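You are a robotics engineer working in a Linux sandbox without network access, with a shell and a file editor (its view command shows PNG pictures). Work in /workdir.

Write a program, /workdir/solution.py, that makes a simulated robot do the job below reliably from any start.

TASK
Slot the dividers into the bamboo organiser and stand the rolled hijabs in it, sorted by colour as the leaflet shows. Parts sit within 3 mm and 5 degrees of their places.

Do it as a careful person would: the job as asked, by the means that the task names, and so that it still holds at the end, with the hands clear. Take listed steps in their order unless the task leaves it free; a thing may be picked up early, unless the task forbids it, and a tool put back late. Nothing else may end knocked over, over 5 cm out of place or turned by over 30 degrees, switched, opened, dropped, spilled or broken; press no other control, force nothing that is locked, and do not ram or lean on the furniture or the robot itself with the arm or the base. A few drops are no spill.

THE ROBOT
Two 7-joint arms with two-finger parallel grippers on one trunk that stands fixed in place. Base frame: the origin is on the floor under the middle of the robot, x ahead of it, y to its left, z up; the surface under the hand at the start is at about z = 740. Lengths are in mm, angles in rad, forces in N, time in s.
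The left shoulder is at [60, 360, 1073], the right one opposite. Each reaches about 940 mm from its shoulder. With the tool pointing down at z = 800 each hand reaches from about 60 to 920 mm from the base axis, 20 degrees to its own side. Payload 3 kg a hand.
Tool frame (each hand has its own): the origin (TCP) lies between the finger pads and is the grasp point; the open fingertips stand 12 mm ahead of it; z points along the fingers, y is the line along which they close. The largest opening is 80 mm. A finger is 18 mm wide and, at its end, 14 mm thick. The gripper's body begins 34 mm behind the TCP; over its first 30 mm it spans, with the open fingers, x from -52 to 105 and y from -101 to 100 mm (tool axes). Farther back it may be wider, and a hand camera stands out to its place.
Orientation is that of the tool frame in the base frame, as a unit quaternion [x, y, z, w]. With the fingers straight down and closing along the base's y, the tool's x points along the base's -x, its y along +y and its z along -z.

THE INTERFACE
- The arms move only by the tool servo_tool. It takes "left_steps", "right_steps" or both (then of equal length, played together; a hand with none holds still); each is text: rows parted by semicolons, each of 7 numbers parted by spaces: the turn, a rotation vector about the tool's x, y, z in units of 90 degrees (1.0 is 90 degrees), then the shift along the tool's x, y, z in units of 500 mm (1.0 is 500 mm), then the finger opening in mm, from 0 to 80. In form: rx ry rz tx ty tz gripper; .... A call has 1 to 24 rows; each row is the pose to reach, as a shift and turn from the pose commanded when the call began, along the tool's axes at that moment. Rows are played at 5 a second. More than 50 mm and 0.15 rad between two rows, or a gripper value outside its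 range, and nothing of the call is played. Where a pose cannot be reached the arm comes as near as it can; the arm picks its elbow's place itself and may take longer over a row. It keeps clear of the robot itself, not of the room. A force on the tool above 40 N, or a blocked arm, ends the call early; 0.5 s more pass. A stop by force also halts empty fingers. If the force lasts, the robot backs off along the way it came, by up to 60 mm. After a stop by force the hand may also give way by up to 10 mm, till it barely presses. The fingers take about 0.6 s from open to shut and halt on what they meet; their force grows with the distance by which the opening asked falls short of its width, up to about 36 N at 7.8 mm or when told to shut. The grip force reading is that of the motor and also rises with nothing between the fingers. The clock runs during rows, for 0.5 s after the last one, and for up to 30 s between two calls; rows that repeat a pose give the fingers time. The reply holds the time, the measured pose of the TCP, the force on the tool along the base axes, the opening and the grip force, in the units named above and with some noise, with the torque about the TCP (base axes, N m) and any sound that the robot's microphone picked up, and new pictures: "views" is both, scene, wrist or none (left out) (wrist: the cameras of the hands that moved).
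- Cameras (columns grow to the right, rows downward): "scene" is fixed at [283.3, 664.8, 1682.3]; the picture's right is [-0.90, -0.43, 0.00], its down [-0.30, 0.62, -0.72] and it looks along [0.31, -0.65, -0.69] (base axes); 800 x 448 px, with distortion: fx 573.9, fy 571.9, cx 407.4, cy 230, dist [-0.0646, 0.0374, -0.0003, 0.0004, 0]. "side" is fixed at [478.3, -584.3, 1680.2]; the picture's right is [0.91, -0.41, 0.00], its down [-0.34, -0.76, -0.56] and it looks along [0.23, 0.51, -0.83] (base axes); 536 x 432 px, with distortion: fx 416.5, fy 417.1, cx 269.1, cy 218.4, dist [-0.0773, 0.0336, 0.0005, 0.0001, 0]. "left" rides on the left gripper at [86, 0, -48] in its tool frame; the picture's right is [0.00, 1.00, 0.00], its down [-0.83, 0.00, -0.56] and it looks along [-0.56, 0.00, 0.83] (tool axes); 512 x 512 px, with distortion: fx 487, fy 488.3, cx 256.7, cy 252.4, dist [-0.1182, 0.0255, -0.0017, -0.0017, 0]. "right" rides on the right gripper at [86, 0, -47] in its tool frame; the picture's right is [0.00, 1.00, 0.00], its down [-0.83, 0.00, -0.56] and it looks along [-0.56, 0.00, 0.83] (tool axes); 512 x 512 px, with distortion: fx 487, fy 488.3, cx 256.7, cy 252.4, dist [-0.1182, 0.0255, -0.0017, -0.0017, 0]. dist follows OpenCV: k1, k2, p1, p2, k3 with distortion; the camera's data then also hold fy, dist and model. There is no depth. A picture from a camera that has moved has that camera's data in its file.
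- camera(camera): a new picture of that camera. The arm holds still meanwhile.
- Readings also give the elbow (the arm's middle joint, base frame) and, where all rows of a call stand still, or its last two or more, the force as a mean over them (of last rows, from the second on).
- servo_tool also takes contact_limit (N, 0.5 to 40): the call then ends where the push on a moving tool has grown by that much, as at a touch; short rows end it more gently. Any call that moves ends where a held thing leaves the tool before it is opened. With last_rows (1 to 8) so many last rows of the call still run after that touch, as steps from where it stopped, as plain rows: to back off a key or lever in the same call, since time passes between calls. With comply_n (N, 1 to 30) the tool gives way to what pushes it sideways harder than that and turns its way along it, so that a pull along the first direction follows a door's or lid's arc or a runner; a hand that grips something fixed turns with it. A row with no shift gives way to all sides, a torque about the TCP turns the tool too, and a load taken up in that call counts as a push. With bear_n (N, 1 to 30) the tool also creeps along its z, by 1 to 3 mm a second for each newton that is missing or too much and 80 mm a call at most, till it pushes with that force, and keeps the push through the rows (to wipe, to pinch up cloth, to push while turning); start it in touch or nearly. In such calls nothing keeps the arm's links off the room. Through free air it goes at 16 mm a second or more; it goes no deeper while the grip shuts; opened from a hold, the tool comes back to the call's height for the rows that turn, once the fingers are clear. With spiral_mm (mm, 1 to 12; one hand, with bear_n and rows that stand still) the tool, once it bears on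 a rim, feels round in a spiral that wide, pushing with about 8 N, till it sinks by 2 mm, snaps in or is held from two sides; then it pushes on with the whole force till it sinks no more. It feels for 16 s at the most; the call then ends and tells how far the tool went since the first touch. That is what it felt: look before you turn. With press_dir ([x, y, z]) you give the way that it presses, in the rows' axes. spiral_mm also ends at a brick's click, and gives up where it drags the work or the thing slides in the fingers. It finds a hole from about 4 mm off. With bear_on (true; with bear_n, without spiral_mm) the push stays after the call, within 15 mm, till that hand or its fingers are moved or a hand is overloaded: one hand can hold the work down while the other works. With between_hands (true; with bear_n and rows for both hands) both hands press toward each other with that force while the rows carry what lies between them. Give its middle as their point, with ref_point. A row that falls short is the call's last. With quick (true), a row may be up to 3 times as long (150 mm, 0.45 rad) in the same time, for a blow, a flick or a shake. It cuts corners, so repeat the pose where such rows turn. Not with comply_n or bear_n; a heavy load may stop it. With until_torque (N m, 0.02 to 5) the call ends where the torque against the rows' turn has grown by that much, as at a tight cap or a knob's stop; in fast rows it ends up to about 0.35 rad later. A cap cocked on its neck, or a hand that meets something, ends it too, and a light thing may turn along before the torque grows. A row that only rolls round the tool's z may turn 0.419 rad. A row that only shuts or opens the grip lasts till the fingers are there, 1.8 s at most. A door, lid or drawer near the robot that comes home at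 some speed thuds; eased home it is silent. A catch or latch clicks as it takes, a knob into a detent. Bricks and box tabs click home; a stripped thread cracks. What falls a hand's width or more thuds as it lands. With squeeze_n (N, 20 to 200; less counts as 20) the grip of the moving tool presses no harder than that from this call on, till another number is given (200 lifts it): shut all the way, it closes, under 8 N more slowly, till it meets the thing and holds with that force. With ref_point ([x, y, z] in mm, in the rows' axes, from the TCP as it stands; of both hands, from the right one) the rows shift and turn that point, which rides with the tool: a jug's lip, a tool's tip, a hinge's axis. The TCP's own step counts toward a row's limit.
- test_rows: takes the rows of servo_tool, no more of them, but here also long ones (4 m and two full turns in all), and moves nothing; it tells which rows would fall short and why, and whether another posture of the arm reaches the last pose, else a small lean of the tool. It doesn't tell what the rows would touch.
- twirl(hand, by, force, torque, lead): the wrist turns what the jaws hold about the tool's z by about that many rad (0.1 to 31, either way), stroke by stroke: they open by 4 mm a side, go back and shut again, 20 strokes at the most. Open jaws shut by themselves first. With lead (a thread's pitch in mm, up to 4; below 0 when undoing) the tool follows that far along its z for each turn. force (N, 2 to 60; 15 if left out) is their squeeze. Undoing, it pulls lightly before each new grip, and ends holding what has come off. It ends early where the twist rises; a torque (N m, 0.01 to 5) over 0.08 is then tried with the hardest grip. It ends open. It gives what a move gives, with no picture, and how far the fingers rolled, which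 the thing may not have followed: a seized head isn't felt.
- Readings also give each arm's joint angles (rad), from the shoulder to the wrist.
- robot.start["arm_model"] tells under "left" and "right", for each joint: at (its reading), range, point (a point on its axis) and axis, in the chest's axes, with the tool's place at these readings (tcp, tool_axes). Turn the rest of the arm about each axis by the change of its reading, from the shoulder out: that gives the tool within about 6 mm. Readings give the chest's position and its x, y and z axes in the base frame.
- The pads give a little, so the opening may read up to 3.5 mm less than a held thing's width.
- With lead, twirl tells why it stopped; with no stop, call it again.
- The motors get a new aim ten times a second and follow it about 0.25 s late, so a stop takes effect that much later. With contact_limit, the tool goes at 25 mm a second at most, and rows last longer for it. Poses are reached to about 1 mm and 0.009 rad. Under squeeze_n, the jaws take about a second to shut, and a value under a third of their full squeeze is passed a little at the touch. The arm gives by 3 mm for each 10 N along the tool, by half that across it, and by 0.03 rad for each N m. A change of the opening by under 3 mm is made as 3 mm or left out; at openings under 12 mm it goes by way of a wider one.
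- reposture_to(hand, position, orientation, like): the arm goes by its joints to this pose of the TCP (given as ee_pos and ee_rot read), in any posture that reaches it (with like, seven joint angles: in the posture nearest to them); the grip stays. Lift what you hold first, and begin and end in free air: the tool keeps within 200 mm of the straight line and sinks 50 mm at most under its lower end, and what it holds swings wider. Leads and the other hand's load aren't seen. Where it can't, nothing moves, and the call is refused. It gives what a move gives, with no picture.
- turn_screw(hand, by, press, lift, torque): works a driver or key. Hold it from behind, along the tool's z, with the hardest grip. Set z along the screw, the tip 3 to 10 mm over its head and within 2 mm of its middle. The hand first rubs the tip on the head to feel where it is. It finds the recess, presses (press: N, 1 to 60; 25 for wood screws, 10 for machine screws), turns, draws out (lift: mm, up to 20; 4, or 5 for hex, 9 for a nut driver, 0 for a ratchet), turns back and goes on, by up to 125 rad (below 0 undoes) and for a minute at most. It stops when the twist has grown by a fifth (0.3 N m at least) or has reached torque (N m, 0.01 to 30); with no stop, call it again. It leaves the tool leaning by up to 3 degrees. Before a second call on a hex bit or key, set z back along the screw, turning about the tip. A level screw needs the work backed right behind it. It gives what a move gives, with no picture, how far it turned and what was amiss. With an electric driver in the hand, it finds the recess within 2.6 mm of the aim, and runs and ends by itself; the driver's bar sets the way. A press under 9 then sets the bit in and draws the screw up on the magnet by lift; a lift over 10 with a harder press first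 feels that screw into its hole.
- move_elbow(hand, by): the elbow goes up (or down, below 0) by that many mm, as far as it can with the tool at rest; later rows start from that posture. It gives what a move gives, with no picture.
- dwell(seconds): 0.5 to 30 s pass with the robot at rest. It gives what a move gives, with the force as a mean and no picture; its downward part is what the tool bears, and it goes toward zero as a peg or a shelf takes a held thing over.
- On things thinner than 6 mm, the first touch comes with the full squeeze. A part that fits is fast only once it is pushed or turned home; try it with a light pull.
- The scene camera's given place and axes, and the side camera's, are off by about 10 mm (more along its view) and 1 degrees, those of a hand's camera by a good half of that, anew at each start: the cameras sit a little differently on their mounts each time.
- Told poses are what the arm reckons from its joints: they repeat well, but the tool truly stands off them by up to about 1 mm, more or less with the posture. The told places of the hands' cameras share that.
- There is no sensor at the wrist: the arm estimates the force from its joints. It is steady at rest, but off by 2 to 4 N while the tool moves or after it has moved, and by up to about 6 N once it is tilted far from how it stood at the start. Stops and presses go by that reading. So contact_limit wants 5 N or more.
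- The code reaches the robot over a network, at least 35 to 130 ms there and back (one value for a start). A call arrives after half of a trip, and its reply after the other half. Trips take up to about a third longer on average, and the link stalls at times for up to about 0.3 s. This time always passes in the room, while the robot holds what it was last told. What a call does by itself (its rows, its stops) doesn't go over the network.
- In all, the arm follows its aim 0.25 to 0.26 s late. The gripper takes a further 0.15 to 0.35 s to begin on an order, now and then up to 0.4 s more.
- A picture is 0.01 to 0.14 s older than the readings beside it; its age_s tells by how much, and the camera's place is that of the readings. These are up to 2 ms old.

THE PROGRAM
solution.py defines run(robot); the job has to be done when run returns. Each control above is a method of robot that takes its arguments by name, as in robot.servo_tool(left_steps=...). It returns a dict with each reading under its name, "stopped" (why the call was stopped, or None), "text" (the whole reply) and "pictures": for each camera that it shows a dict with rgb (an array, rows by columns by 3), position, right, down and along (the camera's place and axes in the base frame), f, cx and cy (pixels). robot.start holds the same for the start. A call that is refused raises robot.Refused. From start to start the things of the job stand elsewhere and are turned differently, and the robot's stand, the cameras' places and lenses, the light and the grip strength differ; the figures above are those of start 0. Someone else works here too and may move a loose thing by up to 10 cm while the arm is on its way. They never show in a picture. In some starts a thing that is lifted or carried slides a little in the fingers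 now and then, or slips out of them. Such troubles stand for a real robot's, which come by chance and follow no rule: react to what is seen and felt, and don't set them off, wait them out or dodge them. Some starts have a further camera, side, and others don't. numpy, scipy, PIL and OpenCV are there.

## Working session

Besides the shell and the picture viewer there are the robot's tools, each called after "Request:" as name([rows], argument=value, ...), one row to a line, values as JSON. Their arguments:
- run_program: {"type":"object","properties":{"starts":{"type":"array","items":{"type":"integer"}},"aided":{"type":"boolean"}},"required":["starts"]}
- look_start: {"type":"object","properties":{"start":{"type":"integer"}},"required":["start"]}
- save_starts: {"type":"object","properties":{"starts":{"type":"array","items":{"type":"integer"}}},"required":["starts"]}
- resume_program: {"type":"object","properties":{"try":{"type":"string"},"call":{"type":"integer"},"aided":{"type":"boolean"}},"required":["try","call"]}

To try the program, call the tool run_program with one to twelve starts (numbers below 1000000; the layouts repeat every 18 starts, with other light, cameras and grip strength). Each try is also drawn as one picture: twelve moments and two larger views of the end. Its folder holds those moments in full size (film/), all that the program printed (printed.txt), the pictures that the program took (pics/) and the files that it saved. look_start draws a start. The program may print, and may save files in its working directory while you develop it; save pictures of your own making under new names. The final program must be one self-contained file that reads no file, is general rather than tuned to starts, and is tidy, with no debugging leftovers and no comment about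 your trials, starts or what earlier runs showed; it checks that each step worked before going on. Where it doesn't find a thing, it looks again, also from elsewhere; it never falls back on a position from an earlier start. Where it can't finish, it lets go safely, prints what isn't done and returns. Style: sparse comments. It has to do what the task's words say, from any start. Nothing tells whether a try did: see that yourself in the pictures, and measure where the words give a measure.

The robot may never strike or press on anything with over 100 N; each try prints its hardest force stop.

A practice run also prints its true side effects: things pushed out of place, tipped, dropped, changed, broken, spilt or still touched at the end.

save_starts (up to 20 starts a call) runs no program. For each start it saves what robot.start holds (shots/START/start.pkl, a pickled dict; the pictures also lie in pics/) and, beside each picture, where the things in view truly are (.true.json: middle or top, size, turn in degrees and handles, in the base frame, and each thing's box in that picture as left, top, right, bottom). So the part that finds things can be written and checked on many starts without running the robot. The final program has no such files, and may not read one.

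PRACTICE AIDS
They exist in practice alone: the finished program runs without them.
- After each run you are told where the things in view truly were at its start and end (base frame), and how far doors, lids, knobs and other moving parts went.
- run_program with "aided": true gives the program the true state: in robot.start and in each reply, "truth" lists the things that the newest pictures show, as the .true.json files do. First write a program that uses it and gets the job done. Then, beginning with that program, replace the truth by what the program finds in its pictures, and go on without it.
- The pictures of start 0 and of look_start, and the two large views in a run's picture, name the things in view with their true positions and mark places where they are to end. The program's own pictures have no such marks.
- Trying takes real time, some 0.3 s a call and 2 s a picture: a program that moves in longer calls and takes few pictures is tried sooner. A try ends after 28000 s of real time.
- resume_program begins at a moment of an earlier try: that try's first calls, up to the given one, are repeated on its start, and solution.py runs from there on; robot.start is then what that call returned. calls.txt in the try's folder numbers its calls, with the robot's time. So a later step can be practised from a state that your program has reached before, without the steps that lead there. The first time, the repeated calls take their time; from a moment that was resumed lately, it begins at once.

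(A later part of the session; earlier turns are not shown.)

```bash
cd /workdir && cat dev/p1b_fallen.py dev/p2_arm.py
```

```text
# ---------------------------------------------------------------- things that have fallen

def colour_share(view, typical):
    """For each pixel, how likely it is to show a small thing of this shade rather than the rest."""
    rgb = cv2.GaussianBlur(view.rgb, (0, 0), 1.5)
    colour = np.exp(typical[:3] + 4 * typical[3]) - 8
    light = (rgb.sum(2, keepdims=True) + 1) / colour.sum()
    tint = (shade(rgb) - shade(light * colour))[..., :3] @ np.array([[1, 1], [-1, 1], [0, -2]]) / [1.41, 2.45]
    miss = np.dstack([tint / 0.065, np.log(light) / 0.6 - 0.1])
    bins = tuple(np.clip(np.rint(2 * miss) + 10, 0, 20).astype(int).transpose(2, 0, 1))
    common = np.zeros((21, 21, 21))
    np.add.at(common, bins, 8 / light.size)
    common = ndimage.gaussian_filter(common, 0.8)[bins]
    fitting = np.exp(-(miss ** 2).sum(2) / 2) / 15.7
    return (fitting / (fitting + 5 * common + 0.002)).astype(np.float32)


def pointing(at, axis):
    """A pose with its z along the axis and its y level."""
    return (shift(*at) @ turn('z', np.degrees(np.arctan2(axis[1], axis[0])))
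            @ turn('y', np.degrees(np.arccos(np.clip(axis[2], -1, 1)))))


def guess_rolls(views, typical, others, near, count):
    """Likely poses of a roll of this shade, by the space that its colour fills in all the views."""
    step = 6.0
    axes = near[0] + span(250, step), near[1] + span(250, step), np.arange(TABLE - 9, TABLE + 190, step)
    grid = np.stack(np.meshgrid(*axes, indexing='ij'), -1)
    points = grid.reshape(-1, 3)
    total, seen_by = np.zeros(len(points)), np.zeros(len(points))
    for view in views:
        pixels = view.project(points)
        seen = view.inside(pixels)
        seen[seen] = view.sees(points[seen], others)
        share = view.sample(pixels.reshape(len(grid), -1, 2), colour_share(view, typical)).ravel()
        total += seen * np.log(share + 0.1)
        seen_by += seen
    filled = np.exp((total - 1.5) / (seen_by + 0.65)) - 0.1
    filled[np.min([points[:, 2] - TABLE] + [solid.distance(points) for solid in others], 0) < -1] = -0.15
    filled = filled.reshape(grid.shape[:3])
    blobs = ndimage.gaussian_filter(filled, 2.5)
    peaks = np.argwhere(blobs == ndimage.maximum_filter(blobs, 9))
    body = np.array([(r * np.cos(a + z), r * np.sin(a + z), z) for z in range(-42, 43, 7)
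                     for r, n in ((10, 3), (20, 7)) for a in np.arange(n) * 2 * np.pi / n])
    turns = [turn('z', yaw) @ turn('y', tilt) for tilt in range(0, 91, 15)
             for yaw in np.arange(0, 180 if tilt == 90 else 360, 15 / max(np.sin(np.radians(tilt)), 0.04))]
    moves = np.array(list(itertools.product(span(24, 6), repeat=3)))
    guesses = []
    for peak in sorted(peaks, key=lambda p: -blobs[tuple(p)])[:count]:
        scores = [ndimage.map_coordinates(filled, (peak + (moves[:, None] + carry(t, body)) / step).T, order=0).mean(0)
                  for t in turns]
        best, move = np.unravel_index(np.argmax(scores), np.shape(scores))
        guesses.append((np.max(scores), shift(*grid[tuple(peak)] + moves[move]) @ turns[best]))
    return sorted(guesses, key=lambda guess: -guess[0])


def fit_roll(views, pose, others):
    """The share of the outline borne out by a roll near this pose, and that roll."""
    roll = Roll(pose)
    for wide in (2, 1):
        grid, tilts = wide * span(6, 1.5), wide * span(0.12, 0.04)
        search_edges(views, roll, {0: grid, 1: grid, 2: grid, 3: tilts, 4: tilts}, others)
    share, visible = fit_edges(views, roll, (4, 4, 4, 0.08, 0.08, 0), others)
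    return share * min(1, visible / 150), roll


def top_evidence(views, roll):
    """Above 0 where the spirals show the roll's z end to be its top; the underside's winds the other way."""
    evidence = 0.0
    for view, (sign, flip) in itertools.product(views, ((1, 0), (-1, 180))):
        end = roll.pose @ turn('y', flip) @ shift(z=ROLL_HALF[2])
        flat, valid = view.flatten(end, span(28, 0.5), span(28, 0.5))
        if unit(view.eye - end[:3, 3]) @ end[:3, 2] > 0.4 and valid.all():
            top, underside = (spiral_match(picture, 0.5)[48:65, 48:65].max() for picture in (flat, flat[::-1]))
            evidence += sign * (top - underside)
    return evidence


def find_fallen_roll(views, typical, others, near):
    fits = [(filled, *fit_roll(views, pose, others))
            for filled, pose in guess_rolls(views, typical, others, near, 4) if filled > 0.07]
    fits = [(filled + 2 * share, roll) for filled, share, roll in fits if filled + 2 * share > 1.3]
    if not fits:
        return None
    roll = max(fits, key=lambda fit: fit[0])[1]
    evidence = top_evidence(views, roll) + 0.03 * roll.pose[2, 2]
    roll.pose = pointing(roll.at, roll.pose[:3, 2] * (1 if evidence > 0 else -1))
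    return roll


def edge_support(view, field, points, tangents):
    """How strong an edge runs along each point's tangent; a low constant outside the picture."""
    pixels = view.project(points)
    x, y = np.moveaxis(unit(view.project(points + tangents) - pixels), -1, 0)
    seen = view.sample(pixels, field)
    return np.where(view.inside(pixels), seen[..., 0] * (y * y - x * x) - seen[..., 1] * 2 * x * y, 0.1)


def find_lines(views, fields, others):
    """Straight edges in space that the views agree on, and that belong to nothing known."""
    detector, fans, lines = cv2.createLineSegmentDetector(), [], []
    for view in views:
        found = [detector.detect(np.clip(picture, 0, 255).astype(np.uint8))[0]
                 for picture in (16 * np.sqrt(view.rgb.mean(2)), 90 + 130 * yellowness(view.rgb))]
        ends = np.vstack([f.reshape(-1, 2, 2) for f in found if f is not None] + [[[(0, 0), (99, 0)]]])
        fans.append(view.rays(ends[np.linalg.norm(ends[:, 0] - ends[:, 1], axis=1) > 50]).reshape(-1, 2, 3))
    for (a, fan_a), (b, fan_b) in itertools.permutations(zip(views, fans), 2):
        normal_a, normal_b = (unit(np.cross(fan[:, 0], fan[:, 1])) for fan in (fan_a, fan_b))
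        depth = (normal_b @ (b.eye - a.eye))[:, None] / (np.einsum('bk,aek->abe', normal_b, fan_a) + 1e-9)
        ends = a.eye + fan_a[:, None] * depth[..., None]
        sight, middle = unit(ends.mean(2) - b.eye), unit(fan_b.sum(1))
        lines.append(ends[(np.abs(normal_a @ normal_b.T) < 0.97) & (np.abs(ends[..., 2] - TABLE - 75) < 78).all(2)
                          & ((sight * middle).sum(2) > (fan_b[:, 0] * middle).sum(1))])
    lines = np.vstack(lines)
    length = np.linalg.norm(lines[:, 1] - lines[:, 0], axis=1)
    points = lines[:, :1] + (lines[:, 1:] - lines[:, :1]) * np.linspace(0.05, 0.95, 12)[:, None]
    tangents = unit(lines[:, 1:] - lines[:, :1])
    score = np.mean([edge_support(v, f, points, tangents).mean(1) for v, f in zip(views, fields)], 0)
    known = np.min([solid.distance(points) for solid in others], 0).max(1) < 2.5
    score *= np.sqrt(length) * (length < 265) * ~known
    chosen = []
    while len(chosen) < 40 and len(score) and score.max() > 0:
        best = score.argmax()
        chosen.append(lines[best])
        off = np.linalg.norm(np.cross(lines - lines[best, 0], tangents[best]), axis=2).max(1)
        score[(off < 3.5) & (np.linalg.norm((lines - lines[best]).mean(1), axis=1) < 130)] = 0
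    return chosen


def guess_dividers(views, is_long, others):
    """Likely poses of a divider, each swung about a line in space as its long edge."""
    fields = [cv2.GaussianBlur(edge_vectors(view.rgb, 0.8), (0, 0), 1.5) for view in views]
    model = Divider(np.eye(4), is_long)
    hx, _, hz = model.half
    swings, slides = np.radians(np.arange(0, 360, 4.0)), span(hx, 2.0)
    guesses = []
    for a, b in find_lines(views, fields, others):
        x = unit(b - a)
        level = unit(np.cross(x, (0.01, 0, 1)))
        across = np.cos(swings)[:, None] * level + np.sin(swings)[:, None] * np.cross(x, level)

        def support(along, out, tangents):
            points = (a + b) / 2 + along[:, None, None] * x + out[:, None] * across[:, None, None]
            return np.mean([edge_support(v, f, points, tangents) for v, f in zip(views, fields)], 0)

        along = span(2 * hx + 4, 2.0)
        edges = ndimage.uniform_filter1d(support(along, np.array([0, 2 * hz]), x).mean(2), int(hx), axis=1)
        ribs = support(along, np.arange(6, 2 * hz, 9), across[:, None, None])

        def at(values, offset):
            return values[:, np.searchsorted(along, slides + offset - 1)]

        score = at(edges, 0) + (at(ribs.mean(2), -hx) + at(ribs.mean(2), hx)) / 2
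        notches = [np.mean([at(half.mean(2), n + side) for n in model.notches for side in (-2, 2)], 0)
                   for half in (ribs[..., :3], ribs[..., 3:])]
        score = score + 0.7 * np.array(notches)
        far, swing, slide = np.unravel_index(score.argmax(), score.shape)
        z = across[swing] * model.notched_edge * (1 if far else -1)
        pose = shift(*(a + b) / 2 + slides[slide] * x + hz * across[swing])
        pose[:3, :3] = np.c_[x, np.cross(z, x), z]
        guesses.append((score.max(), pose))
    return sorted(guesses, key=lambda guess: -guess[0])


def fit_divider(views, pose, is_long, others):
    """The share of the outline borne out by a divider near this pose, and that divider."""
    divider = Divider(pose, is_long)
    search_edges(views, divider, {1: span(4, 1), 2: span(4, 1), 3: span(0.12, 0.04),
                                  4: span(0.03, 0.01), 5: span(0.03, 0.01)}, others)
    search_edges(views, divider, {0: span(8, 0.5)}, others)
    share, visible = fit_edges(views, divider, (3, 3, 3, 0.08, 0.03, 0.03), others)
    return share * min(1, visible / 200), divider


def plain_face(views, divider, others):
    """Whether the views show, where this divider would be, a face that isn't bamboo."""
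    hx, _, hz = divider.half
    points = carry(divider.pose, list(itertools.product(np.linspace(10 - hx, hx - 10, 14), [0], (-20, -7, 7, 20))))
    colours = np.vstack([view.sample(view.project(points))[view.sees(points, others)] for view in views])
    return len(colours) > 40 and np.percentile(yellowness(colours), 65) < 0.55


def find_fallen_divider(views, is_long, others):
    poses = []
    for _, pose in guess_dividers(views, is_long, others):
        if (len(poses) < 10 and all(apart(pose, p)[0] > 4 or abs(pose[:3, 2] @ p[:3, 2]) < 0.99 for p in poses)
                and plain_face(views, Divider(pose, is_long), others)):
            poses.append(pose)
    fits = [fit_divider(views, pose @ turn('x', flip), is_long, others) for pose in poses for flip in (0, 180)]
    fits = [fit for fit in fits if fit[0] > 0.76 and plain_face(views, fit[1], others)]
    return max(fits, key=lambda fit: fit[0])[1] if fits else None


# ---------------------------------------------------------------- the arms

FLIP = np.diag([-1.0, 1.0, -1.0, 1.0])


def tool(at, yaw=0.0, pitch=0.0, lean=0.0):
    """Fingers down; pitch tips them away from the camera, lean towards one finger."""
    return shift(*at) @ turn('z', yaw) @ turn('x', lean) @ turn('y', -pitch) @ FLIP


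def hand_points(opening):
    """Points over the fingers, and over the hand's lower surface and the wrist, in the tool frame."""
    def patch(xs, ys, zs):
        return np.array(list(itertools.product(xs, ys, zs)), float)

    across = np.linspace(-1, 1, 5)
    inner = opening / 2
    fingers = np.vstack([patch(9.5 * across, [inner, inner + 7, inner + 14], [12, 4, -4]),
                         patch(11 * across[::2], [inner + 20], [-12]),
                         patch(11 * across[::2], [inner + 26], [-21])])
    body = np.vstack([patch(18 * across, np.linspace(-92, 92, 19), [-33]),
                      patch(21 * across, [-102, 102], [-43, -62]),
                      patch([-24, 24], np.linspace(-100, 100, 11), [-62]),
                      patch([-52, -40, -29], [-22, 0, 22], [-39]),
                      patch([-52], [-22, 0, 22], [-60, -82]),
                      patch([92], [-13, 0, 13], [-41]), patch([73], [-13, 13], [-54]),
                      patch([112], [-13, 13], [-64]),
                      patch([-42, 42], [-42, 42], [-110, -160, -210, -260])])
    return np.vstack([fingers, fingers * [1, -1, 1]]), body


def finger_solids(pose, opening):
    return [Solid(pose @ shift(0, s * (opening / 2 + out), z), half)
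            for s in (-1, 1) for out, z, half in ((8, 3, (10, 8, 10)), (14, -20, (13, 13, 15)))]


def hand_solids(pose, opening):
    return finger_solids(pose, opening) + [
        Solid(pose @ shift(z=-66), (26, 102, 33)), Solid(pose @ shift(-35, 0, -70), (18, 23, 32)),
        Solid(pose @ shift(72, 0, -72), (42, 18, 32)), Solid(pose @ shift(z=-190), (58, 58, 92), True)]


class Trouble(Exception):
    """A step didn't work out; it may be tried again."""


class Dropped(Trouble):
    def __init__(self, thing):
        super().__init__('it slipped out of the fingers')
        self.thing = thing


class Arm:
    def __init__(self, robot, name):
        self.robot, self.name = robot, name
        self.side = 1 if name == 'left' else -1
        self.home = tool((520, self.side * 490, 1080))
        self.base, self.mount, self.bias = np.eye(4), np.eye(4), np.zeros(3)
        self.held = self.in_hand = self.held_width = self.came_from = None
        self.sightings = []
        model = robot.start['arm_model'][name]
        chest = shift(*robot.start['chest position'])
        chest[:3, :3] = np.array(robot.start['chest axes']).T
        joints = carry(chest, model['point'])
        self.shoulder = joints[0]
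        self.span = np.linalg.norm(joints[3] - joints[0]) + np.linalg.norm(joints[5] - joints[3])
        self.read(robot.start)
        wrist = carry(inv(self.pose), joints[5])
        self.wrist_back, self.wrist_out = -wrist[2], np.hypot(wrist[0], wrist[1])
        self.aim = self.pose
        self.grip = min(self.opening, 80.0)
        self.camera = inv(self.pose) @ View(self.picture()).told

    def read(self, reply):
        self.reply = reply
        self.reading = shift(*reply[self.name + '_ee_pos'])
        self.reading[:3, :3] = Rotation.from_quat(reply[self.name + '_ee_rot']).as_matrix()
        self.pose = self.base @ shift(*self.bias) @ self.reading
        self.opening = reply[self.name + '_gripper_width']

    def picture(self):
        return self.robot.camera(camera=self.name)['pictures'][self.name]

    def roll(self, pose):
        """The wrist's last joint at this pose, in degrees."""
        out = pose[:3, 3] - self.wrist_back * pose[:3, 2] - self.shoulder
        bearing = np.degrees(np.arctan2(out @ pose[:3, 1], -out @ pose[:3, 0]))
        return wrap(45 - self.side * bearing) - 45

    def spare_reach(self, pose):
        """By how many mm the arm could stretch further; below 0 the pose is out of reach."""
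        out = pose[:3, 3] - self.wrist_back * pose[:3, 2] - self.shoulder
        axial = out @ pose[:3, 2]
        stretch = np.hypot(axial, np.sqrt(max(out @ out - axial ** 2, 0)) - self.wrist_out)
        if not -195 < self.roll(pose) < 108:
            return -100.0
        return min(self.span - stretch, stretch - 250)

    def wrists(self, pose):
        """Where the middle of the wrist may be at this pose, as the elbow swings."""
        x, y, _ = carry(inv(pose), self.shoulder)
        angles = np.arctan2(y, x) + np.array([-0.6, 0, 0.6])
        return carry(pose, np.c_[self.wrist_out * np.cos(angles), self.wrist_out * np.sin(angles),
                                 np.full(3, -self.wrist_back)])

    def between(self, a, b, step):
        """Poses from a to b; the hand turns the way round that the wrist allows."""
        def yaw(pose):
            level = pose[:3, :3] @ FLIP[:3, :3]
            return np.degrees(np.arctan2(level[1, 0] - level[0, 1], level[0, 0] + level[1, 1]))

        swing = wrap(yaw(b) - yaw(a))
        swing += 360 * round((self.side * (self.roll(b) - self.roll(a)) - swing) / 360)
        rest = Rotation.from_matrix(a[:3, :3].T @ turn('z', -swing)[:3, :3] @ b[:3, :3]).as_rotvec()
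        angle = np.hypot(np.radians(swing), np.linalg.norm(rest))
        n = int(max(1, np.ceil(np.linalg.norm(b[:3, 3] - a[:3, 3]) / step), np.ceil(angle / 0.125)))
        poses = []
        for k in np.arange(1, n + 1) / n:
            pose = turn('z', k * swing) @ a @ twist([0, 0, 0, *(k * rest)])
            pose[:3, 3] = a[:3, 3] + k * (b[:3, 3] - a[:3, 3])
            if angle > 0.25:
                lack = min(self.spare_reach(a), self.spare_reach(b), 15) - self.spare_reach(pose)
                pose[:2, 3] += unit((self.shoulder - pose[:3, 3])[:2]) * np.clip(1.3 * lack, 0, 40)
            poses.append(pose)
        return poses

    def rows(self, poses):
        steps = [untwist(inv(self.aim) @ pose) for pose in poses]
        return ';'.join(' '.join('%.6f' % v for v in (*(s[3:] / (np.pi / 2)), *(s[:3] / 500), self.grip))
                        for s in steps)

    def move(self, *stops, grip=None, step=45.0, rest=0, **options):
        """Goes through the given poses; False where the arm was stopped or fell short."""
        if grip is not None:
            self.grip = float(np.clip(grip, 0, 80))
        poses = [self.aim]
        for stop in stops:
            poses += self.between(poses[-1], stop, step)
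        poses = poses[1:] + [poses[-1]] * (rest if stops else max(rest, 1))
        may_correct = bool(stops) and not options
        while poses:
            batch, poses = poses[:22], poses[22:]
            self.read(self.robot.servo_tool(**{self.name + '_steps': self.rows(batch)}, **options))
            miss = apart(self.pose, batch[-1])
            stopped = self.reply['stopped'] or ''
            pressed = np.linalg.norm(self.reply[self.name + '_ft_force']) > 12
            arrived = (not stopped and 'short by' not in self.reply['text']
                       and miss[0] < (8 if pressed else 25) and miss[1] < 5)
            self.aim = batch[-1] if arrived and miss[0] < 4 else self.pose
            if self.held and ('left the tool' in stopped or self.opening < self.held_width - 2.5):
                self.held.pose = self.pose @ self.in_hand
                lost, self.held = self.held, None
                raise Dropped(lost)
            if not arrived:
                return False
            if miss[0] >= 4 and not pressed and (poses or may_correct):
                may_correct, poses = may_correct and bool(poses), batch[-1:] * 2 + poses
        return True

    def settle(self, pose, within=0.4):
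        """Works off what the arm's last move fell short of this pose."""
        for _ in range(3):
            if np.linalg.norm((pose - self.pose)[:2, 3]) < within:
                break
            self.aim = self.pose
            self.move(pose, rest=1)

    def rebase(self, offset, views):
        """Shifts this arm's reckoning, and its views, to agree with the other arm's."""
        change = shift(*offset)
        self.base, self.aim, self.pose = (change @ pose for pose in (self.base, self.aim, self.pose))
        for view in views:
            view.pose = change @ view.pose

    def take(self, thing):
        self.held, self.in_hand, self.held_width = thing, inv(self.pose) @ thing.pose, self.opening
        self.came_from = thing.pose

    def release(self, opening):
        self.held.pose = self.pose @ self.in_hand
        self.held = None
        self.move(grip=opening)

    def ease(self):
        """Lifts an elbow that has drifted sideways, before the shoulder winds up."""
        if 0.6 < abs(self.reply[self.name + '_joint angles'][2]) < 1.55:
            self.read(self.robot.move_elbow(hand=self.name, by=200))

    def look(self):
        view = View(self.picture())
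        self.sightings.append((self.reading, view.told))
        view.pose = self.base @ view.told @ self.mount
        view.tool = self.base @ view.told @ inv(self.camera)
        view.blockers = finger_solids(view.tool, self.opening)
        self.aim = self.pose = view.tool
        if self.held:
            self.held.pose = view.tool @ self.in_hand
        return view

    def align_readings(self):
        """Tells the camera's place on the hand from the steady error in the tool's readings."""
        tools, cameras = (np.array(poses) for poses in zip(*self.sightings))
        design = [np.c_[pose[:3, :3], np.eye(3)] for pose in tools] + [np.c_[np.zeros((3, 3)), 0.2 * np.eye(3)]]
        x = np.linalg.lstsq(np.vstack(design), np.r_[(cameras - tools)[:, :3, 3].ravel(), 0, 0, 0], rcond=None)[0]
        self.camera[:3, :3] = Rotation.from_matrix((inv(tools) @ cameras)[:, :3, :3]).mean().as_matrix()
        self.camera[:3, 3], self.bias = x[:3], x[3:]

    def aimed(self, target, distance, yaw, pitch):
        pose = tool((0, 0, 0), yaw, pitch)
        camera = pose @ self.camera
        pose[:3, 3] = target - distance * camera[:3, 2] - camera[:3, 3]
        return pose

    def viewpoint(self, target, distance, yaw=0.0, pitch=-15.0):
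        """A pose within reach, as like the wished one as may be, whose camera looks at the target."""
        for dyaw, dpitch in sorted(itertools.product(range(-90, 91, 15), range(-10, 46, 5)),
                                   key=lambda d: abs(d[0]) / 4 + abs(d[1])):
            pose = self.aimed(target, distance, yaw + dyaw, pitch + dpitch)
            if self.spare_reach(pose) > 15 and pose[2, 3] > TRAVEL - 20:
                return pose
        return None
```

```bash
cd /workdir && cat dev/p3_scene.py; sed -n 1,330p dev/p4_job.py
```

```text
# ---------------------------------------------------------------- what is known of the table

def shows_tops(view, tops):
    """Whether a roll's spiral at each of these points could be made out."""
    sight = view.eye - tops
    whole = [view.sees(tops + corner) for corner in itertools.product((-21, 21), (-21, 21), (0,))]
    return np.all(whole, 0) & (np.linalg.norm(sight, axis=1) < 450) & (unit(sight)[:, 2] > 0.7)


def clearance(points, solids):
    return min([points[:, 2].min() - TABLE] + [solid.distance(points).min() for solid in solids])


class Scene:
    def __init__(self):
        self.tray = self.leaflet = None
        self.rolls, self.spare, self.lying = [], [], []
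        self.last_seen, self.strays, self.lost_dividers = {}, {}, []
        self.shades = {colour: shade(rgb) for colour, rgb in COLOURS.items()}
        self.pictures = 0

    def roll(self, colour):
        return next((roll for roll in self.rolls if roll.colour == colour), None)

    def loose(self, but=()):
        return [thing for thing in self.rolls + self.spare + self.lying if thing not in but]

    def solids(self, but=()):
        return self.tray.parts() + self.loose(but) + ([self.leaflet] if self.leaflet else [])

    def room(self, pose, opening, but=(), touch=0):
        """The least gap between the hand at this pose and anything else; the last mm of the fingers may touch."""
        fingers, body = hand_points(opening)
        points = carry(pose, np.vstack([fingers - (0, 0, touch), body]))
        within = 140 if slant(pose) < 15 else 260
        return clearance(points, [s for s in self.solids(but) if s.distance(pose[:3, 3]) < within])

    def free_spots(self, near, margin):
        """Places on the table that are this far from everything, the handiest first."""
        far_side = min([self.tray.at[0] + 60] + [d.at[0] - 90 for d in self.spare])
        spots = np.array([(x, y, TABLE + 30) for x in np.arange(330, far_side, 20) for y in range(-380, 281, 20)])
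        gaps = np.min([solid.distance(spots) for solid in self.solids()], 0)
        spots = spots[gaps > min(margin, gaps.max() - 8)] - (0, 0, 30)
        return sorted(spots, key=lambda p: np.linalg.norm(p - near) / 4 + np.linalg.norm(p - self.tray.at))

    def forget(self, thing):
        for things in (self.rolls, self.spare, self.lying):
            things[:] = [other for other in things if other is not thing]

    def lose(self, thing):
        """Notes that a thing is somewhere near its last place, in a pose that has yet to be seen."""
        self.forget(thing)
        if isinstance(thing, Roll):
            self.strays[thing.colour] = thing.at
        else:
            self.lost_dividers.append(thing.at)

    def fit(self, divider, groove):
        """Notes that the divider last lost has turned up in this groove."""
        self.lost_dividers.pop()
        self.tray.dividers.append((groove, divider.half))

    def over_tray(self, divider):
        return any(self.tray.covers(p, -WALL) for p in carry(divider.pose, divider.half * list(
            itertools.product(np.linspace(-1, 1, 9), [0], (-1, 1)))))

    def note_rolls(self, view):
        self.pictures += 1
        for top, colour in find_tops(view, RIM + 31):
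            z = TABLE + 2 * ROLL_HALF[2] + FLOOR * self.tray.covers(top)
            top = view.eye + (top - view.eye) * (view.eye[2] - z) / (view.eye[2] - top[2])
            roll = next((r for r in self.rolls if np.linalg.norm(r.top - top) < 22
                         and np.linalg.norm(np.median(r.shades, 0) - colour) < 0.25), None)
            if roll is None:
                roll = Roll(np.eye(4))
                self.rolls.append(roll)
            roll.pose, roll.seen_in = shift(*top) @ shift(z=-ROLL_HALF[2]), self.pictures
            roll.shades.append(colour)
            roll.trail.append(top)
        self.rolls = [roll for roll in self.rolls
                      if roll.seen_in == self.pictures or not shows_tops(view, roll.top[None])[0]]
        self.name_rolls()

    def name_rolls(self):
        if self.rolls:
            shades = np.array([np.median(roll.shades, 0) for roll in self.rolls])
            cost = ((shades[:, None] - shade(list(COLOURS.values()))) ** 2).sum(2)
            cost += np.array([[0.03 * np.tanh((self.pictures - roll.seen_in) / 5)] for roll in self.rolls])
            names = dict(zip(*linear_sum_assignment(cost)))
            for i, roll in enumerate(self.rolls):
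                roll.colour = list(COLOURS)[names[i]] if i in names else None
                self.last_seen[roll.colour], self.shades[roll.colour] = roll.at, shades[i]

    def sight_tray(self, view, guess=None, slack=FLAT):
        """Where a picture of the whole tray shows it; None if it isn't near the guess."""
        tray = Tray(self.tray.pose if guess is None else guess)
        search_edges([view], tray, {0: span(6, 1), 1: span(6, 1), 5: span(0.02, 0.01)}, self.loose())
        share, visible = fit_edges([view], tray, slack, self.loose())
        return tray.pose if share > 0.7 and visible > 100 else None

    def move_tray(self, pose):
        for roll in self.rolls:
            if self.tray.covers(roll.at) and roll.at[2] < RIM:
                roll.pose = pose @ inv(self.tray.pose) @ roll.pose
        self.tray.pose = pose

    def refine_tray(self, view):
        """Takes what a close view of part of the rim adds; False if it gainsays the tray's place."""
        tray = Tray(self.tray.pose)
        share, visible = fit_edges([view], tray, (1.5, 1.5, 0, 0, 0, 0.002), self.loose(), reaches=(7, 3))
        if share > 0.7 and visible > 25:
            self.move_tray(tray.pose)
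        return share > 0.4 or visible < 40

    def seated(self, views, is_long, groove):
        """The divider that these views show right down in this groove, if there is one."""
        seat = self.tray.pose @ groove
        divider, others = Divider(seat, is_long), self.solids()
        search_edges(views, divider, {1: span(2, 0.5), 2: span(16, 0.5), 4: span(0.06, 0.01)}, others)
        share, visible = fit_edges(views, divider, (0, 2, 5, 0, 0.05, 0.01), others, reaches=(5, 2.5))
        off = np.abs(untwist(inv(seat) @ divider.pose))
        print('   seated', round(share, 2), visible, off * [1, 1, 1, 57, 57, 57])
        down = off[2] + 0.6 * divider.half[0] * off[4] < 2.4 and off[1] < 2.6
        return divider if down and share > 0.65 and visible > 40 else None

    def anchor(self, view):
        """Corrects the view so that it shows the tray just where it is held to be."""
        pose = self.sight_tray(view, slack=(3, 3, 2, 0.004, 0.004, 0.02))
        if pose is None or apart(pose, self.tray.pose)[0] > 6:
            return False
        view.pose = self.tray.pose @ inv(pose) @ view.pose
        return True


# ---------------------------------------------------------------- the job

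GROOVES = ([(True, shift(0, y, FLOOR + LONG_HALF[2] - TRAY_HALF[2])) for y in LONG_GROOVES]
           + [(False, shift(x, 0, FLOOR + SHORT_HALF[2] - TRAY_HALF[2]) @ turn('z', 90)) for x in SHORT_GROOVES])
CELLS = {colour: shift(x, y, FLOOR + ROLL_HALF[2] - TRAY_HALF[2])
         for row, y in zip(PLAN, (64.3, 0, -64.3)) for colour, x in zip(row, (-96.3, -32, 32, 96.3))}
NO_PLAN = (np.inf, None, None, None)
ATTEMPTS = 8


def face_holds(divider, pitches):
    """Ways to hold a divider by its faces at the top edge, each with its drawback."""
    offsets = (0, 16, -16, 32, -32, 48, -48, 80, -80) if divider.is_long else (0, 16, -16, 48, -48, 62, -62)
    return [(abs(offset) / 25 + abs(pitch) / 5 + (divider.is_long and offset == 0), tool((offset, 0, 28), yaw, pitch))
            for yaw, pitch, offset in itertools.product((0, 180), pitches, offsets)]


def leaned(divider, hold, lean, above=0.0):
    """The hand astride the standing divider, and once the grip has tipped it on its foot."""
    foot = shift(z=-divider.half[2])
    grasp = divider.pose @ foot @ turn('x', lean) @ inv(foot) @ hold
    straddle = grasp.copy()
    straddle[:3, 3] = (divider.pose @ shift(z=above) @ hold)[:3, 3]
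    return straddle, grasp


def resting(hold):
    """How a roll in this hold can be put on the table: the angle it is tipped by, and its pose over the spot."""
    tipped = 90 * int(np.searchsorted((50, 140), slant(hold)))
    return tipped, shift(z=ROLL_HALF[0 if tipped == 90 else 2]) @ turn('y', tipped)


def fallen_holds(roll):
    """Ways to hold a fallen roll from which it can be put down, each with its drawback."""
    fingers, body = hand_points(66)
    holds = []
    for angle, along, facing in itertools.product(range(0, 181, 15), (34, 29, 15, 0, -15, -29, -34), (0, 180)):
        hold = tool((0, 0, along), 0, angle) @ turn('z', facing)
        if (Roll(inv(hold)).distance(body).min() > 2
                and carry(resting(hold)[1] @ hold, np.vstack([fingers, body]))[:, 2].min() > 4):
            drawback = angle / 25 if angle < 50 else 6 + abs(along) / 30 + 6 * (angle > 140)
            holds += [(drawback + 2 * (abs(along) > 30), turn('z', spin) @ hold) for spin in range(0, 360, 20)]
    return [(drawback, hold) for drawback, hold in holds if slant(roll.pose @ hold) < 50]


def require(condition, trouble):
    if not condition:
        raise Trouble(trouble)


class Job:
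    def __init__(self, robot):
        self.robot = robot
        self.arms = [Arm(robot, 'left'), Arm(robot, 'right')]
        self.scene = Scene()
        self.awkward = []

    # moving about

    def other(self, arm):
        return self.arms[arm is self.arms[0]]

    def nearer(self, point):
        return self.arms[int(point[1] < 0)]

    def holder(self):
        return next((arm for arm in self.arms if arm.held), None)

    def shun(self, arm, pose, trouble):
        """Gives up a step, and makes later plans avoid this pose."""
        self.awkward.append((arm, pose))
        raise Trouble(trouble)

    def reach(self, arm, *stops, goal=None, **options):
        if not arm.move(*stops, **options):
            self.shun(arm, stops[-1] if goal is None else goal, 'the %s hand was held up' % arm.name)

    def travel(self, arm, pose, grip=None, height=TRAVEL, goal=None):
        stops = [pose]
        if np.linalg.norm(pose[:2, 3] - arm.aim[:2, 3]) > 15 or apart(arm.aim, pose)[1] > 12:
            stops = [at_height(p, height) for p in (arm.aim, pose) if p[2, 3] < height - 5] + stops
        self.reach(arm, *stops, goal=goal, grip=grip, rest=1)
        if not arm.held:
            arm.ease()

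    def park(self, arm):
        if apart(arm.aim, arm.home)[0] > 10:
            self.travel(arm, arm.home)

    def view(self, arm, target, distance, yaw=0.0, pitch=-15.0):
        pose = arm.viewpoint(np.array(target, float), distance, yaw, pitch)
        if pose is not None:
            self.park(self.other(arm))
            self.travel(arm, pose, None if arm.held else 80)
        return arm.look()

    def cost(self, arm, pose, opening, but=(), touch=0):
        """How awkward it is for the arm to come down to this pose; inf where it can't."""
        way = [backed(pose, by) for by in ((0,) if slant(pose) < 20 else (0, 25, 50, 75))]
        reach = min(arm.spare_reach(p) for p in (pose, way[-1], at_height(way[-1], max(TRAVEL, pose[2, 3]))))
        if reach < 4 or slant(pose) > 52:
            return np.inf
        room = min(self.scene.room(p, opening, but, touch) for p in way)
        if slant(pose) > 20:
            room = min(room, clearance(arm.wrists(pose), self.scene.solids(but)) - 88)
        failures = sum(a is arm and np.linalg.norm(p[:2, 3] - pose[:2, 3]) < 20 and apart(p, pose)[1] < 7
                       for a, p in self.awkward)
        return np.inf if room < 3 else 20 / reach + 15 / room + abs(arm.roll(pose) + 20) / 150 + 3 * failures

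    def lay(self, arm, place):
        """Lowers the held thing until it rests at this place, lets go and backs off."""
        thing, hand = arm.held, place @ inv(arm.in_hand)
        self.park(self.other(arm))
        self.travel(arm, raised(hand, 35), goal=hand)
        for _ in range(2):
            if arm.pose[2, 3] > hand[2, 3] + 6:
                arm.move(raised(hand, -5), step=3, contact_limit=8)
        arm.release(arm.opening + 16)
        self.scene.lose(thing)
        self.reach(arm, backed(arm.aim, 50), step=12)

    # finding things

    def calibrate(self, arm):
        s = arm.side
        for x, y in ((600, 30 * s), (600, -120 * s), (500, 120 * s), (700, 0), (600, 30 * s)):
            first = self.view(arm, (x, y, RIM), 440, 0, -12)
            tray, score = find_tray([first])
            if score < 0.25:
                continue
            views = [self.view(arm, (*tray.at[:2], RIM), 340, s * yaw, pitch)
                     for yaw, pitch in ((55, -15), (0, 8), (-60, -20), (-125, -5))]
            mount, share = calibrate(views, [first], tray)
            if share > 0.8:
                arm.mount = mount
                return tray, [first] + views
        raise Trouble("the organiser wasn't found")

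    def survey(self):
        scene = self.scene = Scene()
        views, pairs = [], []
        for arm in self.arms:
            tray, seen = self.calibrate(arm)
            if scene.tray and np.linalg.norm(scene.tray.at - tray.at) < 8:
                arm.rebase(scene.tray.at - tray.at, seen)
            else:
                scene.tray = tray
            x, y = tray.at[:2]
            pairs.append([self.view(arm, (x + 215, y + arm.side * out, RIM), 330, 0, 0) for out in (30, 150)])
            seen += pairs[-1] + [self.view(arm, (x + ahead, y + arm.side * 255, RIM + 28), 370, 0, -22)
                                 for ahead in (110, -130)]
            arm.align_readings()
            for view in seen:
                scene.note_rolls(view)
            views += seen
        front, back = (e or 0.0 for e in label_evidence(views, scene.tray, scene.rolls))
        require(abs(front - back) > 0.15, "the organiser's label wasn't made out")
        if back > front:
            scene.tray.pose = scene.tray.pose @ turn('z', 180)
        scene.leaflet = find_leaflet(pairs)
        require(scene.leaflet, "the leaflet wasn't found")
        scene.spare = find_racked(pairs[0] + pairs[1], True, [scene.tray], scene.solids())
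        self.sweep(lambda: len(scene.rolls) >= len(CELLS), scene.tray.at, views)

    def sweep(self, done, near, seen=()):
        """Looks over the table for standing rolls from one place outwards, until done() holds."""
        spots = np.array([(x, y, RIM + 28) for x in range(260, 901, 40) for y in range(-500, 461, 40)], float)
        spots = spots[self.scene.leaflet.distance(spots) > 60]
        spots = spots[np.argsort(np.linalg.norm(spots - near, axis=1))]
        for view in seen:
            spots = spots[~shows_tops(view, spots)]
        while len(spots) and not done():
            target = spots[np.linalg.norm(spots - spots[0], axis=1) < 130].mean(0)
            view = self.view(self.nearer(target), target, 370, 0, -25)
            self.scene.note_rolls(view)
            spots = spots[1:][~shows_tops(view, spots[1:])]

    def look_round(self, at):
        arm = self.nearer(at)
        views = [self.view(arm, (*at[:2], TABLE + 45), 380, arm.side * yaw, pitch)
                 for yaw, pitch in ((60, 0), (0, -28), (-15, 5), (-85, 0), (-150, -5))]
        for view in views:
            self.scene.note_rolls(view)
        return views

    def search(self, find, near):
        """Looks round one place after another, from this one outwards, till find(views, place) gives a thing."""
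        places = [np.array([x, y, RIM]) for x in (380, 700) for y in (-340, -50, 240)]
        for place in [near] + sorted(places, key=lambda p: np.linalg.norm(p - near)):
            thing = find(self.look_round(place), place)
            if thing and np.linalg.norm((thing.at - place)[:2]) > 100:
                thing = find(self.look_round(thing.at), thing.at)
            if thing:
                return thing
        raise Trouble("it wasn't found")

    def overlook_tray(self, arm):
        """A view of the tray from above, wherever it has got to."""
        scene = self.scene
        for yaw in (0, 40, -40):
            view = self.view(arm, (*scene.tray.at[:2], RIM), 330, yaw, -25)
            pose = scene.sight_tray(view)
            if pose is not None:
                scene.move_tray(pose)
                return view
            wide = self.view(arm, (*scene.tray.at[:2], RIM), 480, yaw, -25)
            guess = find_tray([wide])[0].pose
            if guess[:3, 0] @ scene.tray.pose[:3, 0] < 0:
                guess = guess @ turn('z', 180)
            pose = scene.sight_tray(wide, guess)
            if pose is not None:
                scene.move_tray(pose)
        raise Trouble("the organiser wasn't found")

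    def find_divider(self, is_long):
        """The nearest divider of this kind in its rack, freshly measured."""
        scene = self.scene
        x, y = scene.tray.at[:2]
        known = sorted((d.at for d in scene.spare if d.is_long == is_long), key=lambda at: at[0])
        side = 1 if is_long else -1
        targets = known[:1] + [(x + 200, y + side * out, RIM - 29) for out in (140, 0, 280, -140, -280)]
        rest = [d for d in scene.spare if d.is_long != is_long]
        for target in targets:
            for _ in range(3):
                view = self.view(self.nearer(target), target, 300, 0, 0)
                found = find_racked([view], is_long, [scene.tray] + rest, scene.tray.parts() + scene.rolls)
                if not found:
                    break
                scene.spare = rest + found
                scene.note_rolls(view)
                if np.linalg.norm(found[0].at - target) < 45:
                    return found[0]
                target = found[0].at
        scene.spare = rest
        scene.lost_dividers.append(np.array(targets[0]))
        raise Trouble("it wasn't found")

    def find_lost_divider(self, is_long, groove):
        """The divider last lost, however it lies, and whether it is down in this groove."""
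        scene = self.scene
        scene.lying, seated = [], []

        def find(views, place):
            seated[:] = [scene.seated(views, is_long, groove)]
            return seated[0] or find_fallen_divider(views, is_long, scene.solids())

        divider = self.search(find, scene.lost_dividers[-1])
        scene.lost_dividers[-1] = divider.at
        return divider, divider is seated[0]

    def find_roll(self, colour):
        """The standing roll of this colour; one that has fallen is stood up first."""
        scene = self.scene

        def find(views, place):
            roll = scene.roll(colour)
            if roll and roll.stands and top_evidence(views, roll) > 0:
                return roll
            scene.rolls = [r for r in scene.rolls if r.colour not in (colour, None)]
            return find_fallen_roll(views, typical, scene.solids(), place)

        typical = scene.shades[colour]
        if colour not in scene.strays:
            near = scene.last_seen.get(colour, scene.tray.at)
            self.sweep(lambda: scene.roll(colour), near)
            if scene.roll(colour):
                return scene.roll(colour)
            scene.strays[colour] = near
        for _ in range(8):
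            scene.forget(scene.roll(colour))
            scene.lying = [thing for thing in scene.lying if getattr(thing, 'colour', None) != colour]
            roll = self.search(find, scene.strays[colour])
            if roll in scene.rolls:
                del scene.strays[colour]
                return roll
            roll.colour, scene.strays[colour] = colour, roll.at
            scene.lying.append(roll)
            self.turn_up(roll)
        raise Trouble("it won't stand")

    def make_room(self, thing, plan):
        """Moves the standing roll that most hinders plan(ignored things); False if no rolls are to blame."""
        near = [roll for roll in self.scene.rolls if thing.distance(roll.top) < 150]
        free = [roll for roll in near if self.plan_roll(roll, None)[1]]
        if not free or plan(near)[1] is None:
            return False
        self.clear_away(min(free, key=lambda roll: (plan([roll])[0], thing.distance(roll.top))).colour, thing)
        return True

    # dividers

    def plan_seat(self, arm, divider, hold, groove, but=()):
        """The cost of the better way round to put a held divider in, and that place in the tray."""
        places = [groove @ turn('z', flip) for flip in (0, 180)]
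        costs = [self.cost(arm, self.scene.tray.pose @ place @ hold, 18, [divider, *but]) for place in places]
        return min(costs), places[int(np.argmin(costs))]

    def plan_divider(self, divider, groove, but=()):
        """The best (cost, arm, hold, lean) for taking a divider; lean is None for a hold by its long edges."""
        best, ignored = NO_PLAN, [divider, *but]
        pitches = (0, 8, -8) if divider.racked else (0, 8, -8, 20, -20)
        for arm, (base, hold) in itertools.product(self.arms, face_holds(divider, pitches)):
            if base > best[0]:
                continue
            base += self.plan_seat(arm, divider, hold, groove, but)[0]
            for lean in (0, 3, -3, 6, -6, 9, -9, 12, -12):
                total = base + abs(lean) / 2.5
                if total < best[0]:
                    total += max(self.cost(arm, pose, 18, ignored) for pose in leaned(divider, hold, lean))
                if total < best[0]:
                    best = (total, arm, hold, lean)
        if divider.racked:
            return best
        across = [(10, 0, 0)] + [(4, pitch, lean) for pitch in (0, 15, -15, 30, -30) for lean in (0, 7, -7)]
        for arm, side, yaw, offset, (depth, pitch, lean) in itertools.product(
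                self.arms, (90, -90), (0, 180), span(divider.half[0] - 16, 16), across):
            hold = shift(offset) @ turn('x', side) @ tool((0, 0, depth), yaw, pitch, lean)
            total = 8 + depth / 6 + abs(pitch) / 12 + abs(lean) / 3 + abs(abs(offset) - 64) / 20
            if total < best[0]:
                total += self.cost(arm, divider.pose @ hold, 70, ignored, touch=17 - depth)
            if total < best[0]:
                best = (total, arm, hold, None)
        return best

    def plan_handover(self, arm, groove):
        """The best (cost, the divider's pose in the air, the other hand's hold)."""
        taker, divider, given = self.other(arm), arm.held, inv(arm.in_hand)
        best = NO_PLAN[:3]
```

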